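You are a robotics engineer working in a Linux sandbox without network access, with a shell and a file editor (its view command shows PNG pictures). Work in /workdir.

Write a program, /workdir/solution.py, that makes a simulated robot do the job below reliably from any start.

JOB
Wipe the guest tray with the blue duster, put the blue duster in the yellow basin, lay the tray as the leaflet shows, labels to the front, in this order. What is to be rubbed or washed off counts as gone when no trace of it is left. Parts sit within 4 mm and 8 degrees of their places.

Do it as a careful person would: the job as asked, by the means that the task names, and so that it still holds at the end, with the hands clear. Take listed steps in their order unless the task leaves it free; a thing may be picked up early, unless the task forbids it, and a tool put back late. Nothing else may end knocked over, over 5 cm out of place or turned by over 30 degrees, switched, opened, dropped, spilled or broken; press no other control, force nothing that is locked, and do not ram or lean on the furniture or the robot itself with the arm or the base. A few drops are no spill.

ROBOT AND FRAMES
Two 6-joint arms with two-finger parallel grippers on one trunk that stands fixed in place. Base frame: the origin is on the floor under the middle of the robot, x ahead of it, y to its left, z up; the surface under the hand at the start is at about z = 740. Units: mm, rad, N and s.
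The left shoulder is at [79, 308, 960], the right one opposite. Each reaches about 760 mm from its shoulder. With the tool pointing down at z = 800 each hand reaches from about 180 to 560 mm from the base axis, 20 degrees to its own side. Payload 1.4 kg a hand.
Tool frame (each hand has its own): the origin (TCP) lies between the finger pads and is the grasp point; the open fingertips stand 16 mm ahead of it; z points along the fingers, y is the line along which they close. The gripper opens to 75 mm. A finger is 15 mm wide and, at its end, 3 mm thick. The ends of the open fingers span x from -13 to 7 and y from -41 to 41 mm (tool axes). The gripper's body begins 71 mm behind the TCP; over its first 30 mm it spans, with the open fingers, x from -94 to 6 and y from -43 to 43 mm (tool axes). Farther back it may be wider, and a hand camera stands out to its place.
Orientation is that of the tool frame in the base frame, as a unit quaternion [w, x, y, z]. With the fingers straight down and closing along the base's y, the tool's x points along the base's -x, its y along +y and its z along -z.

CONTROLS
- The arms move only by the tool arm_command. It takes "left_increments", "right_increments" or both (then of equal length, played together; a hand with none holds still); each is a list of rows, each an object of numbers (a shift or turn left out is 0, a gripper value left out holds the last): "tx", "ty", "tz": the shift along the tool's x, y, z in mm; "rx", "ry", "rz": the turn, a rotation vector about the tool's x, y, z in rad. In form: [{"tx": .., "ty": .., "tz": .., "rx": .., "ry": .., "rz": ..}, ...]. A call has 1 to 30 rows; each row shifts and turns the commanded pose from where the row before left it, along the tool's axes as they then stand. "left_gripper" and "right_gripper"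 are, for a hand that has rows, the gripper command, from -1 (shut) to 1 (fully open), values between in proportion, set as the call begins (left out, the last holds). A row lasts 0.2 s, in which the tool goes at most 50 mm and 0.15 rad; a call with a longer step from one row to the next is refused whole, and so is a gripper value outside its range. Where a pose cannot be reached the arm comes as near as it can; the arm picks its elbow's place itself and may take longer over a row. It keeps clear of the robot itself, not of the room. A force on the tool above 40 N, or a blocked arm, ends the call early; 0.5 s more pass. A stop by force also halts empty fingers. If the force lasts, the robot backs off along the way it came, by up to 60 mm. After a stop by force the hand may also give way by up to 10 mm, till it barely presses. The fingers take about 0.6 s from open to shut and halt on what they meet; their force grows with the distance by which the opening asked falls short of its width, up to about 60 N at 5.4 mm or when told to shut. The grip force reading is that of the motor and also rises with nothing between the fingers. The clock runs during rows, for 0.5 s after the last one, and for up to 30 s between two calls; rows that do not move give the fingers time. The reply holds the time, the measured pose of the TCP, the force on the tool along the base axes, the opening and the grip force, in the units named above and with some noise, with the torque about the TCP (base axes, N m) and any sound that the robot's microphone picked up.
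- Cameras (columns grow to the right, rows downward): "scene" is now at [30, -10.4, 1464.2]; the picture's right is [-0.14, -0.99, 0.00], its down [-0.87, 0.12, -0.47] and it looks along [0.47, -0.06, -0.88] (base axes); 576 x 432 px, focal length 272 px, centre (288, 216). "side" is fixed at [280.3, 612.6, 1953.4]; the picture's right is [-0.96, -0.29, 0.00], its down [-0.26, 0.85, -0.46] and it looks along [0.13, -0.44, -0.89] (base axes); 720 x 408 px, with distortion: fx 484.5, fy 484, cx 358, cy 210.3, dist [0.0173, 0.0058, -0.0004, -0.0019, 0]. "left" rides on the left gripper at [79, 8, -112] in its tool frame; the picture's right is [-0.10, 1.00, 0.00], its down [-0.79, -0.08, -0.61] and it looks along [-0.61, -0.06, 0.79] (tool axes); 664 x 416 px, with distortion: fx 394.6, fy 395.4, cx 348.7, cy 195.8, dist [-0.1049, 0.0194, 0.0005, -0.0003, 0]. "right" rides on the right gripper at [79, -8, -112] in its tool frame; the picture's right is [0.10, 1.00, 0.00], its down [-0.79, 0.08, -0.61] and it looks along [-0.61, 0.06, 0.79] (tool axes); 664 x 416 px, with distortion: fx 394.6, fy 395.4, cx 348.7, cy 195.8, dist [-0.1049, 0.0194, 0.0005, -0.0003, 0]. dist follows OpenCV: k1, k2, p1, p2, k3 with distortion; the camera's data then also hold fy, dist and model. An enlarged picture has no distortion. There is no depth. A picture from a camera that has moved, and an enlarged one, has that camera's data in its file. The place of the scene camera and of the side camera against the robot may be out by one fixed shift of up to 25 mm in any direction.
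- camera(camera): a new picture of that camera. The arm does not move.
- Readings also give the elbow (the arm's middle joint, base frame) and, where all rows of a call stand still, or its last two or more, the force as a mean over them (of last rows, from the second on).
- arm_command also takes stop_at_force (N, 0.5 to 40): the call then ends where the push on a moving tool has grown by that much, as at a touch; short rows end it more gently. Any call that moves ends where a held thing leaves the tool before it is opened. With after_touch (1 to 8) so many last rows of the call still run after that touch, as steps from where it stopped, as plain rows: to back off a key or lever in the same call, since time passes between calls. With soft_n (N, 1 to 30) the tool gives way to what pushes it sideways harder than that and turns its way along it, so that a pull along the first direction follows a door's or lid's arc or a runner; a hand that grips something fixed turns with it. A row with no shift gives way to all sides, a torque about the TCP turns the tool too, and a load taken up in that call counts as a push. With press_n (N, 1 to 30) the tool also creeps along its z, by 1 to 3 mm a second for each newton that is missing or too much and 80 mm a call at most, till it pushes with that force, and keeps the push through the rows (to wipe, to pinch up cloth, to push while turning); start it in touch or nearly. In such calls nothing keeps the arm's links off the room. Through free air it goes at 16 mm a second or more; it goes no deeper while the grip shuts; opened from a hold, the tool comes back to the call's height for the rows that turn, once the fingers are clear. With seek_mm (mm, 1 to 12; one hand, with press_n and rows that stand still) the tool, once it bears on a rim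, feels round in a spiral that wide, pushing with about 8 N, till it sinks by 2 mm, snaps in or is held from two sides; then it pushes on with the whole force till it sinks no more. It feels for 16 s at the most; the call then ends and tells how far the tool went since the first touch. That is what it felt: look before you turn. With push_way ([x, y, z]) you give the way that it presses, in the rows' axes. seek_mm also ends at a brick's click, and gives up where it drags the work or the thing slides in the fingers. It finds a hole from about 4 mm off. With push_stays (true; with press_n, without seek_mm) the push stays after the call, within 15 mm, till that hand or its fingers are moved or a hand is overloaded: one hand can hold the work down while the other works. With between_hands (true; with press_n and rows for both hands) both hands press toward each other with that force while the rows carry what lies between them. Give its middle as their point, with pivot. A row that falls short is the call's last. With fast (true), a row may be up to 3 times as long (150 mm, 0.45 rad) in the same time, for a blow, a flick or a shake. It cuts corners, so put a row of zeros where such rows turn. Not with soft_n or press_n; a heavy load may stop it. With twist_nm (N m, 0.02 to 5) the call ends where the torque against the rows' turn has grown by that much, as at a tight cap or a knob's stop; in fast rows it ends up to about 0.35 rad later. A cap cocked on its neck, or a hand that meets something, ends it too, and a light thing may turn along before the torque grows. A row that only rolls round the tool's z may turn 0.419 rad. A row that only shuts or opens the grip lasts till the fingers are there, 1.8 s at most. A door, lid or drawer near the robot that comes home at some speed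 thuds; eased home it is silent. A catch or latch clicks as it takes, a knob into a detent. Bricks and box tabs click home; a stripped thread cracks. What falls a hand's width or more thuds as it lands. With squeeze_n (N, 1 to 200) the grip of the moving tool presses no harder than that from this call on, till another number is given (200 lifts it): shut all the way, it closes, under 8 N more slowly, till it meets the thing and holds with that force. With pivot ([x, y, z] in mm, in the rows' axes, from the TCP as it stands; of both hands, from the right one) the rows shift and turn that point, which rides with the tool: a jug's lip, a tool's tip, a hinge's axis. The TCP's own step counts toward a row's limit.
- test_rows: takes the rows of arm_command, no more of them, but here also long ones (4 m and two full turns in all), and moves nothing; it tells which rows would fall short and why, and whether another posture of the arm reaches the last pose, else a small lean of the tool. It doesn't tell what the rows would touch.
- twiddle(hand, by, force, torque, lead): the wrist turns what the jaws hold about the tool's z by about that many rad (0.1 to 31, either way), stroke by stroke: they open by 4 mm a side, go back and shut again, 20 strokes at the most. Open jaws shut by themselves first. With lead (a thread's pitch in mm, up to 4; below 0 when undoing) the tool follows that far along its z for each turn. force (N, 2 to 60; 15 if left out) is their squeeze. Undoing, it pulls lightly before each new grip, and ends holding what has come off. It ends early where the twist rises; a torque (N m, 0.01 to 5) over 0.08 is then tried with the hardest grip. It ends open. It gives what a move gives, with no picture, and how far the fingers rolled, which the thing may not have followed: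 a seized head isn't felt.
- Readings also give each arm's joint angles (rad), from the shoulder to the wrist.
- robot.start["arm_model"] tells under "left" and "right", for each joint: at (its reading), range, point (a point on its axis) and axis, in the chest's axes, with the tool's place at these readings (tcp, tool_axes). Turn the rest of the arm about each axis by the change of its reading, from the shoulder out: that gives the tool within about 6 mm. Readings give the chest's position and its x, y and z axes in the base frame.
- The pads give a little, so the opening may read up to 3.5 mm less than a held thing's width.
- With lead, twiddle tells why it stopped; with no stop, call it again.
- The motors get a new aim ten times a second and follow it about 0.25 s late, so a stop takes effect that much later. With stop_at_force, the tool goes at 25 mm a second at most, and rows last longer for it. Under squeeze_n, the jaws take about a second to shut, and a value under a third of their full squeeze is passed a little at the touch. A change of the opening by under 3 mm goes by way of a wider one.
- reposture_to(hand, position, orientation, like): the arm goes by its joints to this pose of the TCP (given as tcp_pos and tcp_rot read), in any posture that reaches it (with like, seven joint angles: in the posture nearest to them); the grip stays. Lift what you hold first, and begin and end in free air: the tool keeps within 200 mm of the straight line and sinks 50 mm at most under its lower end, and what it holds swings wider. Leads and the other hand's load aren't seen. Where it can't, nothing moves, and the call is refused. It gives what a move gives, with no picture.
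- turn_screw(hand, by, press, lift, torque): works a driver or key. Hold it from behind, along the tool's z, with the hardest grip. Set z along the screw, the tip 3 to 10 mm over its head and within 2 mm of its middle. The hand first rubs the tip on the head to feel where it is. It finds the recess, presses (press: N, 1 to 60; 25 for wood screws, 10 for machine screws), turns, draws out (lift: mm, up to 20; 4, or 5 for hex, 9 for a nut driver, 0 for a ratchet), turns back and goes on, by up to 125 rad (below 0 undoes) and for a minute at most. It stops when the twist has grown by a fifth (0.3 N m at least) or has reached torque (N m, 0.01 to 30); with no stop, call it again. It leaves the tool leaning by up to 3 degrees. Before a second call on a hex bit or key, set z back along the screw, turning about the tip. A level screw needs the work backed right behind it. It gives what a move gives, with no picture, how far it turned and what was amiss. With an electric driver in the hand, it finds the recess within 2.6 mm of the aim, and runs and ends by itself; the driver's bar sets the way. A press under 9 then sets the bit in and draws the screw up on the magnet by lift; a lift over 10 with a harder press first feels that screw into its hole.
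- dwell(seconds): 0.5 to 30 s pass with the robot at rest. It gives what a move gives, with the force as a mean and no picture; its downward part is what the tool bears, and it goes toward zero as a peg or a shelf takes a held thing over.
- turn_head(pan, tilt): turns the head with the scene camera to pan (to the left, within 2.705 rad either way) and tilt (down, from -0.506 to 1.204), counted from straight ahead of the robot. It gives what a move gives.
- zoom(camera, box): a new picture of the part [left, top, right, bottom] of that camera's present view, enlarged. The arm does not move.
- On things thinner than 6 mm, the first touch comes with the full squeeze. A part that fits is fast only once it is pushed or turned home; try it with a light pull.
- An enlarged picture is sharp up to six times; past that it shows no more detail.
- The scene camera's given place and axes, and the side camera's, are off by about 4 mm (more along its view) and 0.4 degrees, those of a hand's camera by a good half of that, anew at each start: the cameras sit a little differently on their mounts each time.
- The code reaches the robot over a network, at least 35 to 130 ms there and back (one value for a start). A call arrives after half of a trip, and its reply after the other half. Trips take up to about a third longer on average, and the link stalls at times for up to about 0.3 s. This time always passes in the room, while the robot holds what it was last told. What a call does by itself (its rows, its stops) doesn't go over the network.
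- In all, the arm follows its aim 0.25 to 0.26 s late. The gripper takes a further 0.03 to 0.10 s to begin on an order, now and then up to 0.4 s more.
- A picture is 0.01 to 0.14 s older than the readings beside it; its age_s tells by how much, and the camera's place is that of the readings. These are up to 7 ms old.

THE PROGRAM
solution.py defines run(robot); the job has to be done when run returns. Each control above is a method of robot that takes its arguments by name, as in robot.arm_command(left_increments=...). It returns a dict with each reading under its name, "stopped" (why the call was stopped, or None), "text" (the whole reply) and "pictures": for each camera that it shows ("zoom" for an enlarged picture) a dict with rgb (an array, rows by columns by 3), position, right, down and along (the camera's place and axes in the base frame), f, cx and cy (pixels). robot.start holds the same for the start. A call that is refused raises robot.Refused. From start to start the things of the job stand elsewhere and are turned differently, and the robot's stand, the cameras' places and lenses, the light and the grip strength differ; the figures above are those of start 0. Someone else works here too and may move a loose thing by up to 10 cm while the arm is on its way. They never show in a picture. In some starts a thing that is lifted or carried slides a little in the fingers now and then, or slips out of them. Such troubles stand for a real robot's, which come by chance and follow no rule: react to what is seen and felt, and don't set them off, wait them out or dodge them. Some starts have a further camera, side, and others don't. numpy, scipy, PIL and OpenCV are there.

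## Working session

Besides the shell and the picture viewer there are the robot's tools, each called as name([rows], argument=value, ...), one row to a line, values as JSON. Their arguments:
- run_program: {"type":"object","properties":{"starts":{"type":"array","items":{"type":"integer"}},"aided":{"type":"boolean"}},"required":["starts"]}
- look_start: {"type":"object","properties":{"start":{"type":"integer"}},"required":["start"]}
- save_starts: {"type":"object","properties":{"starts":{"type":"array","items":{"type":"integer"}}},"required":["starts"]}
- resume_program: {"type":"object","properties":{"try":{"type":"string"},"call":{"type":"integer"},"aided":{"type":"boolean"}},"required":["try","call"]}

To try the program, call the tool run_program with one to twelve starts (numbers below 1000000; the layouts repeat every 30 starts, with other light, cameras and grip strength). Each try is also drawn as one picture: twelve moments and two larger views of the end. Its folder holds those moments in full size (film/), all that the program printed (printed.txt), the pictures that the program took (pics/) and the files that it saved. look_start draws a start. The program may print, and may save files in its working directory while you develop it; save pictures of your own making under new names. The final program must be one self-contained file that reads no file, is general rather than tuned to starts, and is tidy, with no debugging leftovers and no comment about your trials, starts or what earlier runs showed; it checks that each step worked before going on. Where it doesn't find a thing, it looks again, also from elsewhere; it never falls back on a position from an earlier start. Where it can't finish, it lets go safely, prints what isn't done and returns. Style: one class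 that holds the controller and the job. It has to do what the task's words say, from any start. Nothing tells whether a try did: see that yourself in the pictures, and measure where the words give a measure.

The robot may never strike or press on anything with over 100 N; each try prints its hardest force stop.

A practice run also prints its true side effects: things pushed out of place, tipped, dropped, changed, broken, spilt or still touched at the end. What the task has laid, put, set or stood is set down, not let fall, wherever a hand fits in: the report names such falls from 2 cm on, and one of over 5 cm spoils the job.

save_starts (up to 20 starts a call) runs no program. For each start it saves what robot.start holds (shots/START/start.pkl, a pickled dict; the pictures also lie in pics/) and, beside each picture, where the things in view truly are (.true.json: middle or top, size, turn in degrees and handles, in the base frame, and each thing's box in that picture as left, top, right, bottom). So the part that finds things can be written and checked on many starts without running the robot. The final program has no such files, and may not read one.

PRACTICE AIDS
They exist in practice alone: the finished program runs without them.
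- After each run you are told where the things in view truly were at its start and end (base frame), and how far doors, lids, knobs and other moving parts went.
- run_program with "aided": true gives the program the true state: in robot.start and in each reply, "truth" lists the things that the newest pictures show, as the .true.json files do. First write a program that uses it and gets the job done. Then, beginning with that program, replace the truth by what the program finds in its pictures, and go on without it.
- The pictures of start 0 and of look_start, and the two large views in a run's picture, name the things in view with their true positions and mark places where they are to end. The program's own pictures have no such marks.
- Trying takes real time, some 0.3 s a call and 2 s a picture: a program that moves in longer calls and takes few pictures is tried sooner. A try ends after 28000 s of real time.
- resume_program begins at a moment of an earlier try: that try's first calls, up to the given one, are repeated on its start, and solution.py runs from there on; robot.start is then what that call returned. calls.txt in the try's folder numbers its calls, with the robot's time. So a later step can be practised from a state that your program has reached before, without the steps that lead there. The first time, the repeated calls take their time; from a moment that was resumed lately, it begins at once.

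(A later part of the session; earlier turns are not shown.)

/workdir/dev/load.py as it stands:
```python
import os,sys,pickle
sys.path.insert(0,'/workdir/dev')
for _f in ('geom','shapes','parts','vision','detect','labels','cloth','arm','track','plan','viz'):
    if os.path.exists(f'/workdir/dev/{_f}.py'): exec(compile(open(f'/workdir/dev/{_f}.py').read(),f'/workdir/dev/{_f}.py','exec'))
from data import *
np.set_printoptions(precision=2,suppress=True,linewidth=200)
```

```bash
cd /workdir; cat dev/ctl.py
```

```text
# ---------------------------------------------------------------- the controller

ROW_KEYS = ("tx", "ty", "tz", "rx", "ry", "rz")
MOST_TRIES = 9


def tolerances(sideways, height, lean, turn):
    """Weights under which a miss by one of these amounts counts as one."""
    return np.diag(1 / np.array([sideways, sideways, height, lean, lean, turn]))


class GuestTray:
    """Controls the two arms and the cameras, and does the job with them."""

    def __init__(self, robot):
        self.robot = robot
        self.arms = [make_arm(name, robot.start) for name in SIDES]
        self.things = make_things()
        self.tray, self.basin, self.duster = (self.things[name] for name in ("tray", "basin", "duster"))
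        self.parts = [self.things[row[0]] for row in LAYOUT]
        self.head = self.region = None
        self.wiped = self.disturbed = False

    def standing(self, *without):
        """The things whose places are known and that no hand holds."""
        without = [id(thing) for thing in (*without, *(arm.held for arm in self.arms))]
        return [thing for thing in self.things.values() if thing.T is not None and id(thing) not in without]

    def obstacles(self, *without):
        return self.standing(*without) + [PLATE]

    # ------------------------------------------------------------ moving

    def note(self, reply):
        for arm in self.arms:
            note_joints(arm, read_joints(reply, arm.name))
            arm.gap = reply[arm.name + "_finger_gap"]
        return reply

    def send(self, arm, poses, opening=None, **options):
        """Commands a run of poses, one row each, and tells whether the arm was let finish it."""
        rows = []
        for T in poses:
            for step in tool_line(arm.command, T, 48.0, 0.145):
                rows.append(dict(zip(ROW_KEYS, row_between(arm.command, step).tolist())))
                arm.command = step
        if opening is not None:
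            arm.opening = float(np.clip(opening, 0, FULL_OPENING))
            options[arm.name + "_gripper"] = 2 * arm.opening / FULL_OPENING - 1
        for first in range(0, len(rows), 30):
            options[arm.name + "_increments"] = rows[first:first + 30]
            reply = self.note(self.robot.arm_command(**options))
            if reply["stopped"] or "out of reach" in reply["text"]:
                break
        else:
            if np.linalg.norm(arm.command[:3, 3] - tool_pose(arm.side, arm.q)[:3, 3]) < 35:
                return True
        arm.command, arm.in_step = tool_pose(arm.side, arm.q + arm.sag), False
        return False

    def get_in_step(self, arm):
        """Makes the commanded pose known again, after the robot has changed it by itself."""
        T = tool_pose(arm.side, arm.q + arm.sag)
        x, y, z, w = Rotation.from_matrix(T[:3, :3]).as_quat().tolist()
        try:
            self.note(self.robot.reposture_to(hand=arm.name, position=T[:3, 3].tolist(), orientation=[w, x, y, z]))
            arm.command, arm.in_step = T, True
        except self.robot.Refused:
            arm.command = T

    def follow(self, arm, legs, speed=180.0, free=True, **options):
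        """Moves along paths of readings, one after another. In free air, the arm's sag is learnt."""
        steps = [arm.q[None]]
        for leg in legs:
            if len(leg) and np.abs(leg - steps[-1][-1]).max() > 0.0015:
                steps.append(paced(arm.side, np.vstack([steps[-1][-1], leg]), speed))
        aims, way = aims_for(arm, np.vstack(steps[1:] or steps))
        finished = self.send(arm, tool_pose(arm.side, aims), **options)
        if finished and free and arm.in_step:
            arm.sag += 0.25 * np.abs(way) * np.clip(aims[-1] - way * FRICTION - arm.sag - arm.q, -0.012, 0.012)
        return finished

    def line(self, arm, T, speed=90.0, **options):
        """Moves the tool straight towards a pose, as far as the arm reaches."""
        return self.follow(arm, [reachable_part(arm, tool_line(true_tool(arm), T, 8.0, 0.05))], speed, **options)

    def rise(self, arm, level=CLEAR_HEIGHT):
        """Lifts the hand and its load straight up, above a level."""
        if underside(arm, arm.q) < level - 3:
            self.follow(arm, [ascent(arm, arm.q, level)], 110.0, free=False)
        if not arm.in_step:
            self.get_in_step(arm)

    def travel(self, arm, goal, **options):
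        """Takes the arm, over all things, to these readings; the other arm makes way first."""
        if goal is None or not np.isfinite(goal).all():
            return False
        for other in self.arms:
            if other is not arm:
                self.park(other)
        if not arm.in_step:
            self.rise(arm)
        out = self.parking_way(arm)[::-1] if arm.parked else arm.q[None]
        arm.parked = False
        up, over, down = route(arm, out[-1], goal, self.obstacles())
        legs = [np.vstack([out, up]), over, down]
        return self.follow(arm, [np.vstack(legs[:2]), down] if len(out) > 1 else legs, **options)

    @staticmethod
    def parking_way(arm):
        """Out of the head's view, with the arm drawn in while it passes the side."""
        return np.array([TUCKED - [0.6, 0, 0, 0, 0, 0], TUCKED, PARKED]) * [arm.side, 1, 1, 1, 1, 1]

    def park(self, arm):
        for _ in range(3):
            if not arm.parked and not arm.held:
                if not arm.in_step:
                    self.rise(arm)
                way = self.parking_way(arm)
                up, over, down = route(arm, arm.q, way[0], self.obstacles())
                arm.parked = self.follow(arm, [up, np.vstack([over, down, way])], 210.0)

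    def settle(self, arm, goal, point, weights, tries=4):
        """Moves the fewest joints till the weighted miss, at a point of the tool, is below one."""
        for attempt in range(tries):
            tool = true_tool(arm)
            at = apply(tool, point)
            miss = weights @ np.r_[apply(goal, point) - at, between(tool, goal)[3:]]
            if np.linalg.norm(miss) < 1:
                return attempt
            step = least_joints(weights @ joint_rates(arm.side, arm.q, at), miss)
            step *= 0.12 / max(np.abs(step).max(), 0.12)
            if not self.follow(arm, [np.clip(arm.q + step, JOINT_LOW, JOINT_HIGH)[None]], 60.0):
                break
        return tries

    def set_fingers(self, arm, opening, **options):
        self.send(arm, [arm.command] * 2, opening, **options)

    # ------------------------------------------------------------ seeing

    def overview(self, points=None):
        """An enlarged picture from the head, put together from tiles, of these points or the table."""
        size, tile = np.array(self.head.rgb.shape[1::-1]), np.array([144, 108])
        low, high = np.array([0, 45]), np.array([size[0], 369])
        if points is not None:
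            pixels = np.clip(project(self.head, points)[0], 0, size)
            low, high = pixels.min(0), pixels.max(0)
        counts = np.maximum(np.ceil((high - low) / tile), 1).astype(int)
        corner = np.clip((low + high - counts * tile) // 2, 0, size - counts * tile).astype(int)
        tiles = [[self.robot.zoom(camera="scene", box=np.r_[corner + tile * (i, j), corner + tile * (i + 1, j + 1)].tolist())
                  ["pictures"]["zoom"] for i in range(counts[0])] for j in range(counts[1])]
        rgb = np.vstack([np.hstack([picture["rgb"] for picture in row]) for row in tiles])
        return make_view({**tiles[0][0], "rgb": rgb}, self.head.T)

    def look(self, arm, *unsure):
        """A picture from the hand, placed by the things in it, apart from those given as unsure.

        If one of these landmarks does not show, the table counts as disturbed until the next survey.
        """
        rows, columns = self.robot.start["pictures"][arm.name]["rgb"].shape[:2]
        view = make_view(self.robot.zoom(camera=arm.name, box=[0, 0, columns, rows])["pictures"]["zoom"], None)
        view.blinds.append(Record(T=true_tool(arm), shape=hand_shape(arm.gap)))
        view.screens = self.standing() + view.blinds
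        if arm.held is not None:
            view.screens.append(Record(T=true_tool(arm) @ arm.grip, shape=arm.held.shape))
        landmarks = self.standing(*unsure)
        view.agreement = locate_camera(arm, view, landmarks, view.screens)
        for thing, share in zip(landmarks, view.agreement.shares):
            if arm.calibrated and share < 0.25 * thing.shape.crisp and thing.alarms < 2:
                thing.alarms += 1
                self.disturbed = True
        return view

    def calibrate(self, arm):
        """Looks at the tray with the wrist turned in several ways, to learn the arm's errors."""
        places = apply(self.tray.T, [[x, y, 0] for x in (-130, 0, 130) for y in (-80, 0, 80)])
        place = min(places, key=lambda place: abs(radius_from(arm, place) - 340) - place[0] / 4)
        for _ in range(0 if arm.calibrated else 2):
            good = 0
            for tilt, spin in ((0.0, 1.2), (0.45, 0.0), (0.0, -1.2)):
                swing = np.arctan2(place[1] - 300 * arm.side, place[0] - 60)
                tool = pose(rz(swing) @ ry(np.pi - tilt) @ rz(spin), place)
                self.travel(arm, viewpoint(arm, place, self.obstacles(), tool))
                good += self.look(arm).agreement.support > 0.48
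            if good == 3:
                break
            self.survey()
        arm.calibrated = True

    def riders(self, thing):
        """The parts that sit in their places in a thing."""
        return [part for part in self.parts if part.holder is thing and part.T is not None and thing.T is not None
                and not any(part is arm.held for arm in self.arms)
                and np.linalg.norm(part.T[:3, 3] - home_pose(part)[:3, 3]) < 15]

    def correct(self, thing, motion):
        """Moves what is known of a thing's pose, and that of all that sits in it."""
        for rider in self.riders(thing):
            self.correct(rider, motion)
        thing.T = motion @ thing.T

    def sight(self, arm, thing, shift=3.0):
        """Looks at a standing thing from the hand and corrects its pose; if it is not there, forgets it."""
        view = self.look(arm, thing)
        if thing is self.duster:
            there = duster_share(view, thing) > 0.6
        else:
            for width in (shift, 7.0):
                result = fit_level(view, thing, view.screens, width, width / 40)
                there = result.count > 20 and result.support > (0.55 if width == shift else 0.7) * thing.shape.crisp
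                if there:
                    self.correct(thing, result.motion)
                    read_label(view, thing, view.screens)
                    break
        if not there:
            thing.missed_at.append(middle_of(thing))
            forget(thing)
        return there

    def visit(self, thing, **options):
        """Takes the nearer hand to where it sees a thing, and looks at it."""
        arm = nearest(self.arms, middle_of(thing))
        self.calibrate(arm)
        return (thing.T is not None and self.travel(arm, viewpoint(arm, middle_of(thing), self.obstacles(), **options))
                and self.sight(arm, thing))

    def first_survey(self):
        """Turns the head to the table, corrects its camera by the tray, and finds everything."""
        for arm in self.arms:
            self.park(arm)
        for pan in (0.1 + 0.4 * self.robot.start["head pan, tilt"][0], 0.0, 0.35, -0.3):
            self.robot.turn_head(pan=pan, tilt=1.05)
            picture = self.robot.camera(camera="scene")["pictures"]["scene"]
            self.head = make_view(picture, given_pose(picture))
            view = self.overview()
            find_tray(view, colour_maps(view), self.tray)
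            if self.tray.T is not None:
                self.head.T = view.T
                find_leaflet(view, self.things["leaflet"])
                self.survey(view)
                outlines = [apply(thing.T, thing.shape.skin[:, :3]) for thing in self.standing(self.things["leaflet"])]
                self.region = ConvexHull(np.vstack(outlines)[:, :2]).equations
                self.search()
                return True
        return False

    def survey(self, view=None):
        """Checks from the head that everything is where it is thought to be, and finds what is not."""
        if view is None:
            for arm in self.arms:
                self.park(arm)
            view = self.overview()
        for arm in (arm for arm in self.arms if arm.held):
            view.blinds += [Record(T=np.eye(4), shape=arm_shape(arm.side, arm.q + joint_offsets(arm))),
                            Record(T=true_tool(arm), shape=hand_shape(arm.gap)),
                            Record(T=true_tool(arm) @ arm.grip, shape=arm.held.shape)]
        self.disturbed = False
        for thing in self.standing(self.duster):
            result = fit_level(view, thing, self.standing() + view.blinds, 2.0, 0.03)
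            if result.count < 25 or result.support > 0.55 * thing.shape.crisp:
                if np.linalg.norm(result.step[:3]) > 3.5 or thing is self.tray:
                    self.correct(thing, result.motion)
            elif thing is self.tray:
                self.follow_tray(view)
            elif thing.shape is LEAFLET:
                find_leaflet(view, thing)
            else:
                forget(thing)
        for part in self.missing(self.parts):
            trial = part.tries and part.holder.T is not None and Record(shape=part.shape, T=home_pose(part))
            result = trial and fit_level(view, trial, self.standing() + view.blinds, 1.5, 0.03)
            if result and result.count > 25 and result.support > 0.75 * part.shape.crisp:
                part.T = result.motion @ trial.T
        self.find_missing(view, SEARCH_AREA)
        if not any(arm.held is self.duster for arm in self.arms):
            self.duster.T = find_duster(view, self.standing())
        for thing in self.standing():
            read_label(view, thing, self.standing() + view.blinds)
        return view

    def follow_tray(self, view):
        """Finds the tray anew, after it has been moved."""
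        trial = Record(shape=TRAY, T=None)
        find_tray(Record(**vars(view)), colour_maps(view), trial)
        if trial.T is not None:
            T = fit_level(view, trial, view.blinds, 3.0, 0.01).motion @ trial.T
            turn = wrap(heading(T) - heading(self.tray.T), np.pi)
            self.correct(self.tray, flat(*T[:3, 3], heading(self.tray.T) + turn) @ inv(self.tray.T))

    def missing(self, things):
        return [thing for thing in things if thing.T is None and not any(thing is arm.held for arm in self.arms)]

    def find_missing(self, view, area):
        maps = self.missing([self.basin] + self.parts) and colour_maps(view, self.standing() + view.blinds)
        for group, tumbled in (([self.basin], False), (self.parts, False), (self.parts, True)):
            if self.missing(group):
                find(view, maps, self.missing(group), self.standing(self.duster), tumbled, area)

    def search(self):
        """Looks from the hands for what the head has not found: where it was, in the shadows, elsewhere."""
        sought = [thing for thing in self.missing([self.basin] + self.parts) if thing.searches < 3]
        for thing in sought:
            thing.searches += 1
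            if thing.last is not None:
                thing.T = thing.last
                self.visit(thing, outlooks=(250 * UP,))
        places = places_within(self.region, 110, 25) + 8 * UP
        places = places[(clearance(places[:, None], 0.0, self.obstacles()) > 5)
                        & (np.minimum(*(radius_from(arm, places) for arm in self.arms)) < 760)]
        hidden_by_parts, hidden_by_leaflet = (
            ~unobstructed(self.head.T[:3, 3], places, np.zeros(len(places)), screens)
            for screens in (self.standing(self.things["leaflet"]), self.standing(*self.parts)))
        unseen = 0.03 + hidden_by_parts + 0.1 * hidden_by_leaflet
        near = np.linalg.norm(places[:, None] - places, axis=-1) < 150
        for _ in range(12):
            if not self.missing(sought):
                break
            k = np.argmax(near @ unseen)
            arm = nearest(self.arms, places[k])
            self.calibrate(arm)
            if self.travel(arm, viewpoint(arm, places[k], self.obstacles())):
                view = self.look(arm)
                self.find_missing(view, places[k, :2, None] + [-220, 220])
                unseen[near[k] & in_frame(view, project(view, places)[0], 30)
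                       & unobstructed(view.T[:3, 3], places, np.zeros(len(places)), view.screens)] = 0
            unseen[near[k]] *= 0.3
```

```bash
cd /workdir; cat dev/ctl_lay.py dev/ctl_job.py
```

```text
    # ------------------------------------------------------------ taking and putting

    def in_hand(self, arm):
        """The grasp that the arm has, in the form of grasps to choose from."""
        return Record(tools=true_tool(arm)[None], grips=arm.grip[None], widths=np.array([arm.gap]),
                      openings=np.array([arm.gap]), costs=np.zeros(1))

    def still_holds(self, arm):
        """Whether the fingers still rest on the thing; if not, its place is no longer known."""
        if arm.held and arm.gap < 0.6 * arm.width:
            forget(arm.held)
            arm.held.last, arm.held = None, None
        return arm.held is not None

    def approach(self, thing, move):
        """Brings the open hand over a thing, looking twice; returns how far that is from its planned pose."""
        arm, planned, turn = move.arm, thing.T, label_turns(thing)[0]
        self.calibrate(arm)
        top = apply(planned, thing.shape.skin[:, :3])[:, 2].max()
        for near in (False, True):
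            if thing.T is None:
                return None
            tool, before = thing.T @ inv(planned) @ move.tool, thing.T
            if near:
                q = readings_for(arm, tool)
                arrived = joint_room(q) > -0.02 and self.travel(
                    arm, ascent(arm, q, underside(arm, q) + top + 22 - tool[2, 3])[-1], opening=move.opening)
            else:
                arrived = self.travel(arm, viewpoint(arm, middle_of(thing), self.obstacles(), tool))
            if (not arrived or not self.sight(arm, thing) or self.disturbed
                    or np.linalg.norm(thing.T[:3, 3] - before[:3, 3]) > (12 if near else 7)
                    or abs(wrap(label_turns(thing)[0] - turn)) > 0.3):
                return None
        return thing.T @ inv(planned)

    def take(self, thing, move):
        """Closes the hand on a thing, and tells whether it has it."""
        arm, correction = move.arm, self.approach(thing, move)
        if correction is None:
            return False
        tool = correction @ move.tool
        if thing is self.duster:
            self.line(arm, shifted(tool, -4 * UP), 60.0, free=False)
        elif self.line(arm, tool, 70.0):
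            self.settle(arm, tool, PAD, tolerances(2.2, 2.2, 0.05, 0.05), 3)
        else:
            self.rise(arm)
            self.disturbed = True
            return False
        self.set_fingers(arm, 0.0, squeeze_n=thing.shape.squeeze)
        width = 10.0 if thing is self.duster else move.width
        if not 0.6 * width - 1 < arm.gap < width + 8:
            self.set_fingers(arm, move.opening)
            self.rise(arm)
            self.disturbed = True
            return False
        miss = inv(true_tool(arm)) @ tool
        arm.held, arm.width, arm.source = thing, arm.gap, thing.T
        arm.grip = arm.first_grip = pose(ry(rotvec(miss[:3, :3])[1]), miss[:3, 3] * [1, 0, 1]) @ move.grip
        return True

    def fit_grip(self, arm, view):
        """Finds in the hand's picture how the thing sits between the fingers."""
        tool, results = true_tool(arm), []
        axes = np.kron(np.eye(2), tool[:3, :3])
        for prior in (spread(1.2, 1.2, 1.0, 0.012, 0.02, 0.02), spread(6, 1.5, 7, 0.02, 0.16, 0.03)):
            trial = Record(shape=arm.held.shape, T=tool @ arm.first_grip)
            results.append(fit(view, [trial], view.screens[:-1], apply(tool, PAD), axes @ prior @ axes.T))
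        slid = results[1].support > max(results[0].support + 0.1, 0.6 * arm.held.shape.crisp)
        arm.grip = inv(tool) @ results[int(slid)].motion @ tool @ arm.first_grip
        if slid:
            arm.first_grip = arm.grip
        arm.held.T = tool @ arm.grip
        read_label(view, arm.held, view.screens[:-1])
        return results

    def inspect(self, arm, move):
        """Looks at the held thing and at its place; false if either is not as the move was planned for."""
        thing = arm.held
        holder = thing.holder if move.kind == "lay" and thing.holder is not self.tray else None
        view = self.look(arm, holder)
        if thing is self.duster:
            return not self.disturbed
        self.fit_grip(arm, view)
        if holder:
            result = fit_level(view, holder, view.screens, 1.5, 0.02)
            if result.count > 20 and result.support < 0.45 * holder.shape.crisp:
                self.disturbed = True
            else:
                self.correct(holder, result.motion)
        change = between(move.target @ inv(move.grip), self.aim(thing, move) @ inv(arm.grip))
        return not self.disturbed and np.linalg.norm(change[:3]) < 12 and np.linalg.norm(change[3:]) < 0.2

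    @staticmethod
    def aim(thing, move):
        """The move's target, after what has since been seen of the thing's holder and label."""
        if move.kind != "lay":
            return move.target
        home, turns = home_pose(thing), label_turns(thing)
        return home @ pose(rz(turns[0] if len(turns) == 1 else heading(inv(home) @ move.target)))

    def enter(self, arm, move, depth):
        """Lowers the held thing just past the rim of its place, and tells whether it went in.

        The last bit is done by the shoulder alone, whose arc can be aimed much more surely.
        """
        play = 0.45 * arm.held.shape.play
        for _ in range(6):
            if not self.inspect(arm, move):
                return None
            target = self.aim(arm.held, move)
            mouth = readings_for(arm, shifted(target, depth * UP) @ inv(arm.grip))
            if not joint_room(mouth) > -0.03:
                return None
            arc = joint_rates(arm.side, mouth, target[:3, 3] + depth * UP)[:3, 1]
            sink = np.array([0, -1 / arc[2], 0, 0, 0, 0])
            weights = tolerances(play, 2.0, 0.03, 0.02)
            weights[:2, 2] = -arc[:2] / arc[2] / play
            if self.settle(arm, true_tool(arm, mouth - 5.5 * sink), arm.grip[:3, 3], weights) == 0:
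                break
        above = apply(true_tool(arm), arm.grip[:3, 3])[2] - target[2, 3] - depth
        self.follow(arm, [(arm.q + (above + 4.5) * sink)[None]], 30.0, free=False)
        self.line(arm, shifted(target, max(depth - 11, move.drop) * UP) @ inv(arm.grip), 40.0, free=False)
        return apply(true_tool(arm), arm.grip[:3, 3])[2] < target[2, 3] + depth - 5

    def insert(self, arm, move, depth):
        """Puts the held thing down to the bottom of a close-fitting place, with several attempts."""
        for _ in range(5):
            entered = self.enter(arm, move, depth)
            if not self.still_holds(arm):
                break
            if entered:
                self.line(arm, shifted(self.aim(arm.held, move), (move.drop - 1.5) * UP) @ inv(arm.grip), 45.0, free=False)
                return True
            self.line(arm, shifted(true_tool(arm), 12 * UP), free=False)
            if entered is None:
                break
        return False

    def hover(self, arm, move):
        """Brings the held thing to just above its place, where nothing drags on it as it is lined up."""
        for step in range(4):
            if not self.inspect(arm, move):
                return False
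            tool = shifted(self.aim(arm.held, move), max(move.drop, 3.0) * UP) @ inv(arm.grip)
            if step == 0:
                self.line(arm, tool)
            if self.settle(arm, tool, arm.grip[:3, 3], tolerances(1.0, 2.0, 0.03, 0.012)) == 0 and step:
                break
        return True

    def put(self, move):
        """Carries the held thing to the move's target and sets it down; false if that did not come about."""
        arm, thing = move.arm, move.arm.held
        depth = rise_over(move.target, thing.shape, self.obstacles(self.tray))
        q = readings_for(arm, move.target @ inv(arm.grip))
        arrived = joint_room(q) > -0.03 and self.travel(arm, ascent(arm, q, underside(arm, q) + depth + 22)[-1])
        if not self.still_holds(arm) or not arrived:
            return False
        if move.kind != "lay":
            done = self.inspect(arm, move)
            if done:
                height = 3.0 if thing is self.duster else move.drop - 1.0
                self.line(arm, shifted(move.target, height * UP) @ inv(arm.grip), 45.0, free=False)
        else:
            done = self.insert(arm, move, depth) if thing.shape.play < 2.5 else self.hover(arm, move)
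        if self.still_holds(arm) and done:
            self.let_go(arm, self.aim(thing, move), move.release)
        return done

    def let_go(self, arm, T, opening):
        """Opens the hand, lifts it off the thing that now stands at T, and looks whether it does."""
        thing = arm.held
        self.set_fingers(arm, opening)
        arm.held, thing.T = None, T
        top = apply(T, thing.shape.skin[:, :3])[:, 2].max()
        self.rise(arm, underside(arm, arm.q) + top + 28 - true_tool(arm)[2, 3])
        self.sight(arm, thing, 2.0)

    def give_back(self, arm):
        """Lowers the held thing where it was taken from until it touches, and lets go."""
        q = readings_for(arm, arm.source @ inv(arm.grip))
        if joint_room(q) > -0.03:
            self.travel(arm, ascent(arm, q, underside(arm, q) + 45)[-1])
        if self.still_holds(arm):
            height = lowest(arm.held.shape, true_tool(arm) @ arm.grip) - TABLE
            self.line(arm, shifted(true_tool(arm), -height * UP), 30.0, free=False, stop_at_force=6)
            self.let_go(arm, arm.source, arm.gap + 14)

    def draw(self, thing, move):
        """Slides a thing that the hand has closed on along the table."""
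        arm, start = move.arm, true_tool(move.arm)
        way = move.target[:3, 3] - thing.T[:3, 3]
        self.line(arm, shifted(start, 0.15 * way + 2 * UP), 30.0, free=False)
        self.line(arm, shifted(start, way + UP), 50.0, free=False)
        self.let_go(arm, move.target, move.release)

    # ------------------------------------------------------------ laying the tray

    def in_place(self, thing, slack=1.0):
        """Whether a part sits in its holder as the leaflet shows, for all that is known."""
        if thing.T is None or thing.holder.T is None or not upright(thing.T):
            return False
        miss = inv(home_pose(thing)) @ thing.T
        turns = label_turns(thing)
        turn = 0.0 if len(turns) == ROUND else np.abs(wrap(turns - heading(miss))).min()
        return (np.linalg.norm(miss[:2, 3]) < (2.4 if thing.shape.play > 2 else 4.0) * slack and abs(miss[2, 3]) < 3
                and turn < (0.022 if thing.shape.radius > 90 else 0.09) * slack)

    def ready(self, thing):
        """Whether the holder of a part is there to take it."""
        return thing.holder is self.tray or self.ready(thing.holder) and self.in_place(thing.holder, 6.0)

    def targets(self, thing):
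        """The poses in which a thing would sit as the leaflet shows."""
        return (home_pose(thing) if self.ready(thing) else due_pose(thing)) @ pose(rz(label_turns(thing)))

    def deliver(self, arm, move):
        """Lays what the arm holds in its place, or else sets it down where it can be taken anew."""
        thing = arm.held
        for attempt in range(6):
            if not self.still_holds(arm):
                return
            if self.disturbed:
                self.rise(arm)
                self.survey()
            picks, targets, obstacles, plan = self.in_hand(arm), self.targets(thing), self.obstacles(), None
            if move.kind == "lay" and attempt < 3 and self.ready(thing):
                plan = plan_lay([(arm, picks)], thing.shape, targets, obstacles)
            elif move.kind != "lay" and attempt == 0:
                plan = best_place(arm, thing.shape, picks, move.target[None], obstacles, False)
            plan = plan or plan_aside(self.arms, arm, picks, thing, targets, obstacles, self.region)
            if not plan or self.put(plan):
                break
        if self.still_holds(arm):
            self.give_back(arm)

    def shift(self, thing, ready):
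        """Makes the next move with a part, towards its place or else aside; false if none can be planned."""
        move = plan_move(self.arms, thing, self.targets(thing), self.obstacles(thing), self.region, ready)
        if move and self.take(thing, move):
            if move.kind == "draw":
                self.draw(thing, move)
            else:
                self.deliver(move.arm, move)
        return move is not None

    def lay(self, thing):
        """One step towards having a part in its place: finding it, reading it, making room, or moving it."""
        thing.tries += 1
        if self.disturbed or thing.T is None:
            self.survey()
            self.search()
        for _ in range(2):
            if thing.T is not None and not label_known(thing):
                self.visit(thing, outlooks=label_outlooks(thing))
        if thing.T is None or not self.ready(thing) or self.in_place(thing):
            return
        settle_label(thing)
        home = Record(shape=thing.shape, T=home_pose(thing))
        loose = [part for part in self.standing(thing) if part.holder and not self.in_place(part, 6.0)]
        intruders = [part for part in loose if overlap(home, part)]
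        if intruders or not self.shift(thing, True):
            loose.sort(key=lambda part: np.linalg.norm(middle_of(part) - middle_of(thing)))
            if not any(self.shift(part, False) for part in intruders or loose[:3]):
                self.disturbed = True

    def laid(self, thing):
        """Whether a part needs no more work; one that carries others is not lifted again."""
        return self.in_place(thing, 1.0 + thing.tries / 10) and (label_known(thing) or thing.tries > 4) or any(self.riders(thing))

    def lay_tray(self):
        """Lays the parts step by step, and checks all from the head after each step."""
        for count in LAYOUT_STEPS:
            for _ in range(4):
                waiting = [part for part in self.parts[:count] if not self.laid(part) and part.tries < MOST_TRIES]
                for part in waiting:
                    while self.ready(part) and not self.laid(part) and part.tries < MOST_TRIES:
                        self.lay(part)
                if waiting:
                    self.survey()
                    self.search()

    # ------------------------------------------------------------ the job

    def work(self):
        if self.first_survey() and self.basin.T is not None:
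            self.wiped = self.wipe()
            if self.duster_in_basin():
                self.lay_tray()

    def finish(self):
        """Empties the hands and takes them clear."""
        for arm in self.arms:
            if self.still_holds(arm):
                self.give_back(arm)
            self.park(arm)

    def left_undone(self):
        if self.tray.T is None:
            return ["everything: the tray was not found"]
        return (["wiping the tray"] * (not self.wiped) + ["putting the duster in the basin"] * (not self.duster_in_basin())
                + [f"laying the {part.name}" for part in self.parts if not self.in_place(part, 1.6)])


def run(robot):
    job = GuestTray(robot)
    try:
        job.work()
    except robot.Refused as refusal:
        print("Stopped early, as a call was refused:", refusal)
    job.finish()
    undone = job.left_undone()
    print("Not done: " + ", ".join(undone) if undone else "Done: tray wiped, duster in the basin, tray laid.")
```

```bash
cd /workdir; cat dev/plan.py
```

```text
# ---------------------------------------------------------------- planning

PAD = np.array([-3.0, 0.0, 8.0])
LENS_AXIS = np.array([-0.61, 0.0, 0.79])
PARKED = np.array([2.35, 0.3, 1.6, 1.24, 0.0, 0.0])
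TUCKED = np.array([1.9, -0.1, 1.8, 1.44, 0.0, 0.0])
CLEAR_HEIGHT = TABLE + 125
REGRASP_COST = 3.0


def clearance(points, radii, obstacles):
    """The least gap between each set of spheres and the obstacles, up to 40 mm."""
    gaps = np.full(points.shape[:-1], 40.0)
    radii = np.broadcast_to(radii, gaps.shape)
    for thing in obstacles:
        offset = points - middle_of(thing)
        near = np.einsum("...i,...i", offset, offset) < (thing.shape.radius + radii + 40) ** 2
        for body in thing.shape.solids if near.any() else ():
            gaps[near] = np.minimum(gaps[near], distance(points[near], body, thing.T) - radii[near])
    return gaps.min(-1)


def grasps(thing):
    """Ways to take a thing: poses of the tool, widths between the pads, and costs."""
    tools, widths, costs = [], [], []
    for place in thing.shape.pinches:
        ways = rz(np.pi * (np.arange(24) / 12 if place.axis is None else np.array([0.5, 1.5]) - place.axis / 2))
        R = ways[:, None] @ ry(np.radians(np.arange(0, 360, 5)))
        poses = thing.T @ pose(R, (ways @ place.point)[:, None] - R @ PAD).reshape(-1, 4, 4)
        tools.append(poses[(poses[:, 2, 2] < -0.42) & (np.abs(poses[:, 2, 1]) < 0.12)])
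        widths += [place.width] * len(tools[-1])
        costs += [place.cost] * len(tools[-1])
    return np.vstack(tools), np.array(widths), np.array(costs)


def strained(arm, tools, widths, costs, shortfall):
    """Grasps near these that are askew or fall short, and their poses once the thing has yielded."""
    rng = np.random.default_rng(0)
    nearer = shifted(tools, 0.16 * ([60, 300 * arm.side, 0] - tools[:, :3, 3]) * [1, 1, 0])
    promise = (tools[:, 2, 2] < -0.5) * (joint_room(readings_for(arm, nearer)) > 0) + 1e-3
    chosen = rng.choice(len(tools), 40000, p=promise / promise.sum())
    pitch, yaw, skew, short, high = rng.uniform(-1, 1, (5, len(chosen)))
    tools, ahead = tools[chosen], unit(tools[chosen, :3, 2] * [1, 1, 0])
    yaw, skew, short, high = 0.45 * yaw ** 3, 0.5 * skew ** 5, shortfall * short ** 2, 8 * high ** 2
    places = apply(tools, PAD) - short[:, None] * ahead + high[:, None] * UP
    square = tools[:, :3, :3] @ ry(0.045 * pitch)
    askew = rz(yaw) @ Rotation.from_rotvec(np.cross(tools[:, :3, 1], UP) * skew[:, None]).as_matrix() @ square
    costs = costs[chosen] + 1 + 6 * np.abs(yaw) + 10 * np.abs(skew) + short / 2.5 + high / 6
    return pose(askew, places - askew @ PAD), pose(square, places - square @ PAD), widths[chosen], costs


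def reach_costs(arm, tools, rise):
    """How awkward these poses are for the arm, which also has to get that far above them."""
    room = np.minimum(*(joint_room(readings_for(arm, shifted(tools, z * UP))) for z in (0, rise)))
    tilt = np.arccos(np.clip(-tools[:, 2, 2], -1, 1))
    costs = 1.5 * tilt ** 2 + 1.5 * np.clip(1 - room / 0.25, 0, 1) ** 2
    return np.where((room > 0.02) & (tilt < 1.15), costs, np.inf)


def room_costs(arm, tools, widths, margins, obstacles, thing, ample=14.0):
    """How tight it is for the open hand around a thing at these poses, and the openings that suit."""
    q, costs, openings = readings_for(arm, tools), [], []
    for margin, cost in margins:
        opening = np.minimum(widths + margin, FULL_OPENING)
        points, radii = arm_spheres(arm.side, q, tools, opening)
        gap = clearance(points, radii, obstacles)
        over_table = points[..., 2] - radii - TABLE
        blocked = (gap < 1) | (over_table.min(1) < 1.5) | (clearance(points, radii, thing) < 1)
        body = np.minimum(gap, over_table[:, radii > 8].min(1))
        costs.append(np.where(blocked, np.inf, cost + 2.5 * np.clip(1 - body / ample, 0, 1) ** 2))
        openings.append(opening)
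    best = np.argmin(costs, 0), np.arange(len(tools))
    return np.array(costs)[best], np.array(openings)[best]


def rise_over(T, shape, obstacles):
    """How far a thing at T has to rise to be free of whatever it stands in."""
    probe_points = apply(T, shape.skin[:, :3])
    tops = [apply(other.T, other.shape.skin[:, :3])[:, 2].max() for other in obstacles
            if other.shape.floor and clearance(probe_points, 0.0, [other]) < 8]
    return max([lowest(shape, T)] + tops) - lowest(shape, T)


def pick_options(arm, thing, obstacles, shortfall=None):
    """The best grasps that this arm can take a thing with; given a shortfall, strained ones."""
    tools, widths, costs = grasps(thing)
    square = tools
    if shortfall is not None:
        tools, square, widths, costs = strained(arm, tools, widths, costs, shortfall)
    tips = apply(tools, hand_points(widths + 8)[:, HAND_SPHERES[:, 2] > 0])[..., 2].min(1) - 1.5
    rise = np.maximum(lowest(thing.shape, thing.T) + np.where(widths < 10, 7.0, 3.5) - tips, 0)
    tools, square = shifted(tools, rise[:, None] * UP), shifted(square, rise[:, None] * UP)
    costs = np.where(rise < 10, costs + rise / 6, np.inf)
    costs += reach_costs(arm, tools, rise_over(thing.T, thing.shape, obstacles) + 35)
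    order = np.argsort(costs)[:np.isfinite(costs).sum()]
    openings, itself = np.zeros(len(costs)), [] if thing.shape is DUSTER else [thing]
    for batch in np.array_split(order, len(order) // 500 + 1)[:6]:
        tight, openings[batch] = room_costs(arm, tools[batch], widths[batch], ((24, 0), (14, 0.5), (8, 2)),
                                            obstacles, itself)
        costs[batch] += tight
        chosen = np.flatnonzero(np.isfinite(costs) & (openings > 0))
        if len(chosen) > 150:
            break
    return Record(tools=tools[chosen], grips=inv(square[chosen]) @ thing.T, widths=widths[chosen],
                  openings=openings[chosen], costs=costs[chosen])


def move_with(arm, picks, k, **more):
    return Record(arm=arm, tool=picks.tools[k], grip=picks.grips[k], width=picks.widths[k],
                  opening=picks.openings[k], **more)


def best_place(arm, shape, picks, targets, obstacles, final, drop=0.0):
    """The cheapest of these grasps and target poses, or nothing.

    A final place needs a good view. Where the fingers have no room, the thing is let go a little above.
    """
    pick, target = (k.ravel() for k in np.indices((len(picks.costs), len(targets))))
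    tools = shifted(targets[target] @ inv(picks.grips)[pick], drop * UP)
    grazing = np.clip(0.55 + tools[:, 2, :3] @ LENS_AXIS, 0, 1)
    costs = picks.costs[pick] + (8 / shape.play if final else 1) * grazing + drop / 3
    costs += reach_costs(arm, tools, rise_over(targets[0], shape, obstacles) + 35)
    order = np.argsort(costs)[:np.isfinite(costs).sum()]
    best = None
    for batch in np.array_split(order, len(order) // 80 + 1)[:12]:
        if not len(batch) or best and best.cost < costs[batch[0]] + 0.3:
            break
        tight, openings = room_costs(arm, tools[batch], picks.widths[pick[batch]],
                                     ((20, 0), (12, 0.2), (6, 0.6)), obstacles, [])
        k = np.argmin(costs[batch] + tight)
        if costs[batch[k]] + tight[k] < (best.cost if best else np.inf):
            best = move_with(arm, picks, pick[batch[k]], cost=costs[batch[k]] + tight[k], release=openings[k],
                             target=targets[target[batch[k]]], drop=drop, kind="lay" if final else "set aside")
    if best is None and len(order) and drop < 6 and (shape is SOAP or len(picks.costs) == 1):
        return best_place(arm, shape, picks, targets, obstacles, final, drop + 2)
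    return best


def cheapest(moves):
    return min((move for move in moves if move), key=lambda move: move.cost, default=None)


def radius_from(arm, places):
    return np.linalg.norm(places[..., :2] - [60, 300 * arm.side], axis=-1)


def nearest(arms, place):
    return min(arms, key=lambda arm: radius_from(arm, place))


def places_within(region, margin, step):
    """Places on the table that lie within a convex region, grown by a margin."""
    places = level_grid(SEARCH_AREA, step, TABLE).reshape(-1, 3)
    return places[(places[:, :2] @ region[:, :2].T + region[:, 2] < margin).all(1)]


def free_spots(giver, taker, shape, obstacles, region):
    """Roomy places on the table or the tray where one arm can leave a thing for another, or itself."""
    places = places_within(region, -10, 15)
    around = np.r_[[[0, 0, 12]], 25 * rz(np.arange(8) * np.pi / 4)[:, :, 0] + 30 * UP,
                   70 * rz(np.arange(8) * np.pi / 4)[:, :, 0] + 60 * UP]
    costs = sum(np.clip(1 - clearance(places[:, None] + point, 0.0, obstacles) / 30, 0, 1) for point in around) / 2
    for arm, far in ((giver, 450), (taker, 400)):
        costs += (np.maximum(radius_from(arm, places) - far, 0) + np.maximum(260 - radius_from(arm, places), 0)) / 80
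    spots = []
    while len(spots) < 8 and np.isfinite(costs.min()):
        place = places[costs.argmin()]
        costs[np.linalg.norm(places - place, axis=1) < 20 + shape.radius / 3] = np.inf
        spots.append(np.r_[place[:2], support_level(place, obstacles)])
    return spots


def stages_at(spot, shape, rest, obstacles):
    """The poses in which a thing can lie at a spot in this way, well apart from all else."""
    poses = flat(*spot, np.arange(24) * np.pi / 12) @ rest
    points = apply(poses, shape.skin[:, :3])
    points[..., 2] = np.maximum(points[..., 2], TABLE + 16)
    return poses[clearance(points, 0.0, obstacles) > 10]


def plan_lay(options, shape, targets, obstacles):
    return cheapest(best_place(arm, shape, picks, targets, obstacles, True) for arm, picks in options)


def plan_aside(arms, giver, picks, thing, targets, obstacles, region, rival=np.inf):
    """A move that sets a thing down where it can be taken anew and laid, if that beats the rival."""
    taker = nearest(arms, targets[0, :3, 3])
    rests = thing.shape.rests if thing.T[2, 2] < -0.5 else thing.shape.rests[:1]
    best, budget = None, 14
    for spot in free_spots(giver, taker, thing.shape, obstacles, region):
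        for stages in (stages_at(spot, thing.shape, rest, obstacles) for rest in rests):
            for _ in range(4):
                move = len(stages) and budget and best_place(giver, thing.shape, picks, stages, obstacles, False)
                if not move or move.cost + REGRASP_COST + 1 > rival:
                    break
                staged = Record(shape=thing.shape, T=move.target)
                onward = plan_lay([(arm, pick_options(arm, staged, obstacles)) for arm in arms],
                                  thing.shape, targets, obstacles)
                move.cost += REGRASP_COST + (onward.cost if onward else 50)
                if move.cost < rival:
                    best, rival = move, move.cost
                stages, budget = stages[np.linalg.norm(stages - move.target, axis=(1, 2)) > 0.6], budget - 1
    return best


def plan_move(arms, thing, targets, obstacles, region, ready=True):
    """The next move of a standing thing towards one of the targets; if it is not ready for them, aside."""
    for shortfall in (None, 0.0):
        options = [(arm, pick_options(arm, thing, obstacles, shortfall)) for arm in arms]
        giver, picks = min(options, key=lambda option: option[1].costs.min(initial=np.inf))
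        if len(picks.costs):
            direct = plan_lay(options, thing.shape, targets, obstacles) if ready and shortfall is None else None
            rival = direct.cost if direct else np.inf
            if rival < picks.costs.min() + REGRASP_COST + 1:
                return direct
            return plan_aside(arms, giver, picks, thing, targets, obstacles, region, rival) or direct
    return plan_draw(arms, thing, obstacles)


def plan_draw(arms, thing, obstacles):
    """A move that slides a thing along the table, to where it is better in reach."""
    arm = nearest(arms, thing.T[:3, 3])
    picks = pick_options(arm, thing, obstacles, shortfall=20.0)
    inward = unit(([60, 300 * arm.side, 0] - thing.T[:3, 3]) * [1, 1, 0])
    shares = np.linspace(0.15, 1, 7)[:, None]
    for k in np.argsort(picks.costs)[:60:4]:
        for length, angle in ((length, angle) for length in (90, 60, 35) for angle in (0, -0.4, 0.4, -0.8, 0.8)):
            way = length * rz(angle) @ inward
            tools = shifted(picks.tools[k], shares * way + 3 * UP)
            q = readings_for(arm, tools)
            if (joint_room(q).min() > 0.02
                    and clearance(*arm_spheres(arm.side, q, tools, picks.openings[k]), obstacles).min() > 3
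                    and clearance(apply(shifted(thing.T, shares * way + 3 * UP), thing.shape.skin[:, :3]),
                                  0.0, obstacles).min() > 6):
                return move_with(arm, picks, k, cost=picks.costs[k], release=picks.openings[k],
                                 target=shifted(thing.T, way), drop=0.0, kind="draw")
    return None


def viewpoint(arm, point, obstacles, tool=None, outlooks=(380 * UP,)):
    """Readings at which the hand is above all things and its camera sees a point, or nothing.

    They are near to those of a tool pose, if that is given; else the camera is near to an outlook,
    which is counted from the point.
    """
    swing = np.arctan2(point[1] - 300 * arm.side, point[0] - 60)
    R = [rz(swing + turn) @ ry(np.pi - tilt) for tilt in (-0.3, 0, 0.3, 0.6) for turn in np.arange(-2, 2.1, 0.5)]
    if tool is not None:
        R += [rot(share * np.cross(tool[:3, 2], -UP) + turn * UP) @ tool[:3, :3]
              for share in (0, 0.3, 0.6, 1.0) for turn in (0, -0.4, 0.4, -0.9, 0.9)]
    R = np.array(R)
    seen = arm.mount[:3, 3] + np.outer([190, 230, 270, 310, 350, 400, 460], [-0.39, 0.0, 0.92])
    tools = pose(R[:, None], point - np.einsum("rij,dj->rdi", R, seen)).reshape(-1, 4, 4)
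    q = readings_for(arm, tools)
    tools, q = tools[joint_room(q) > 0.04], q[joint_room(q) > 0.04]
    if not len(q):
        return None
    if tool is None:
        costs = np.linalg.norm(apply(tools, arm.mount[:3, 3])[:, None] - point - outlooks, axis=-1).min(1) / 60
    else:
        costs = (np.linalg.norm(np.nan_to_num(q - readings_for(arm, tool)), axis=1)
                 + np.linalg.norm(tools[:, :3, 3] - point, axis=1) / 100)
    points, radii = arm_spheres(arm.side, q, tools, arm.gap)
    costs += np.maximum(CLEAR_HEIGHT - (points[..., 2] - radii).min(1), 0) / 8
    return q[np.argmin(costs + np.maximum(20 - clearance(points, radii, obstacles), 0))]


def plan_rub(arm, places, obstacles):
    """The cheapest turn of the tool in which the shut hand can pass over all these places."""
    swing = np.arctan2(places[:, 1].mean() - 300 * arm.side, places[:, 0].mean() - 60)
    best = Record(cost=np.inf)
    for tilt in np.arange(-0.3, 0.95, 0.15):
        for spin in np.arange(-1.6, 1.7, 0.4):
            tools = pose(rz(swing) @ ry(np.pi - tilt) @ rz(spin), places)
            cost = reach_costs(arm, tools, 30.0).max() + 0.1 * abs(spin)
            if cost < best.cost:
                cost += room_costs(arm, tools, np.full(len(tools), 10.0), ((0, 0),), obstacles, [], 28.0)[0].max()
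                best = min(best, Record(cost=cost, R=tools[0, :3, :3]), key=lambda option: option.cost)
    return best


def moving_spheres(arm, q):
    """The spheres of an arm at these readings, with what it holds."""
    tool = true_tool(arm, q)
    points, radii = arm_spheres(arm.side, q, tool, arm.gap)
    if arm.held is None:
        return points, radii
    skin = apply(arm.grip, arm.held.shape.skin[::2, :3])
    return np.concatenate([points, apply(tool, skin)], -2), np.r_[radii, np.ones(len(skin))]


def underside(arm, q):
    points, radii = moving_spheres(arm, q)
    return (points[..., 2] - radii).min(-1)


def reachable_part(arm, tools):
    """The readings for a run of poses, as far as the arm can follow it."""
    path = readings_for(arm, tools)
    room = np.nan_to_num(np.minimum(path - JOINT_LOW - [0, 0, 0.1, 0, 0, 0], JOINT_HIGH - path).min(-1), nan=-1)
    return path[np.cumsum(room < 0) == 0]


def raised(arm, path, level=CLEAR_HEIGHT):
    """The path with the arm lifted at the shoulder wherever the hand or its load is below the level."""
    path = path.copy()
    for _ in range(3):
        lever = radius_from(arm, true_tool(arm, path)[:, :3, 3])
        path[:, 1] -= np.maximum(level - underside(arm, path), 0) / np.maximum(lever, 200)
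    return path


def ascent(arm, q, level=CLEAR_HEIGHT):
    """A path from these readings as straight up as can be, until hand and load are above the level."""
    tool = true_tool(arm, q)
    height = max(level - underside(arm, q), 0)
    path = np.vstack([q, reachable_part(arm, tool_line(tool, shifted(tool, height * UP), 10.0, 0.1))])
    return np.vstack([path, raised(arm, path[-1:], level)])


def route(arm, start, goal, obstacles):
    """A path of readings that goes up, over all low things and round the tall ones, and down."""
    up, down = ascent(arm, start), ascent(arm, goal)[::-1]
    start, goal = up[-1], down[0]
    ends = clearance(*moving_spheres(arm, np.array([start, goal])), obstacles).min()
    first, last = (np.r_[q[0], TUCKED[1:5], q[5]] for q in (start, goal))
    paths, gaps = [], []
    for stops in ([], [(start + last) / 2], [(first + goal) / 2], [first], [last], [first, last]):
        stops = [start] + stops + [goal]
        paths.append(raised(arm, np.vstack([joint_line(a, b, int(np.abs(b - a).max() / 0.05) + 1)
                                            for a, b in zip(stops, stops[1:])])))
        gaps.append(clearance(*moving_spheres(arm, paths[-1]), obstacles).min())
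        if gaps[-1] > min(25, ends - 2):
            break
    return up, paths[np.argmax(gaps)], down


def paced(side, path, speed):
    """The path, after its first point, in steps of one row each that start and end gently."""
    tools = tool_pose(side, path)
    turns = Rotation.from_matrix(tools[1:, :3, :3] @ np.swapaxes(tools[:-1, :3, :3], 1, 2)).magnitude()
    lengths = np.max([np.linalg.norm(np.diff(tools[:, :3, 3], axis=0), axis=1), 330 * turns,
                      330 * np.abs(np.diff(path, axis=0)).max(1)], axis=0)
    gone = np.r_[0, np.cumsum(lengths + 1e-6)]
    count = int(gone[-1] / (0.2 * speed) + 1.8)
    steps = np.minimum(np.minimum(np.arange(count), np.arange(count)[::-1]) + 1, 2)
    marks = gone[-1] * np.cumsum(steps) / steps.sum()
    return np.array([np.interp(marks, gone, column) for column in path.T]).T


def aims_for(arm, path):
    """What to command so that the soft joints follow a path: each that moves is led by its friction."""
    anchor, way, aims = arm.q, np.zeros(6), []
    for q in path:
        moves = np.abs(q - anchor) > 0.0015
        way, anchor = np.where(moves, np.sign(q - anchor), way), np.where(moves, q, anchor)
        aims.append(anchor + arm.sag + way * (FRICTION + BACKLASH) + np.abs(way) * arm.play)
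    return np.clip(aims, JOINT_LOW - 0.03, JOINT_HIGH + 0.03), way
```

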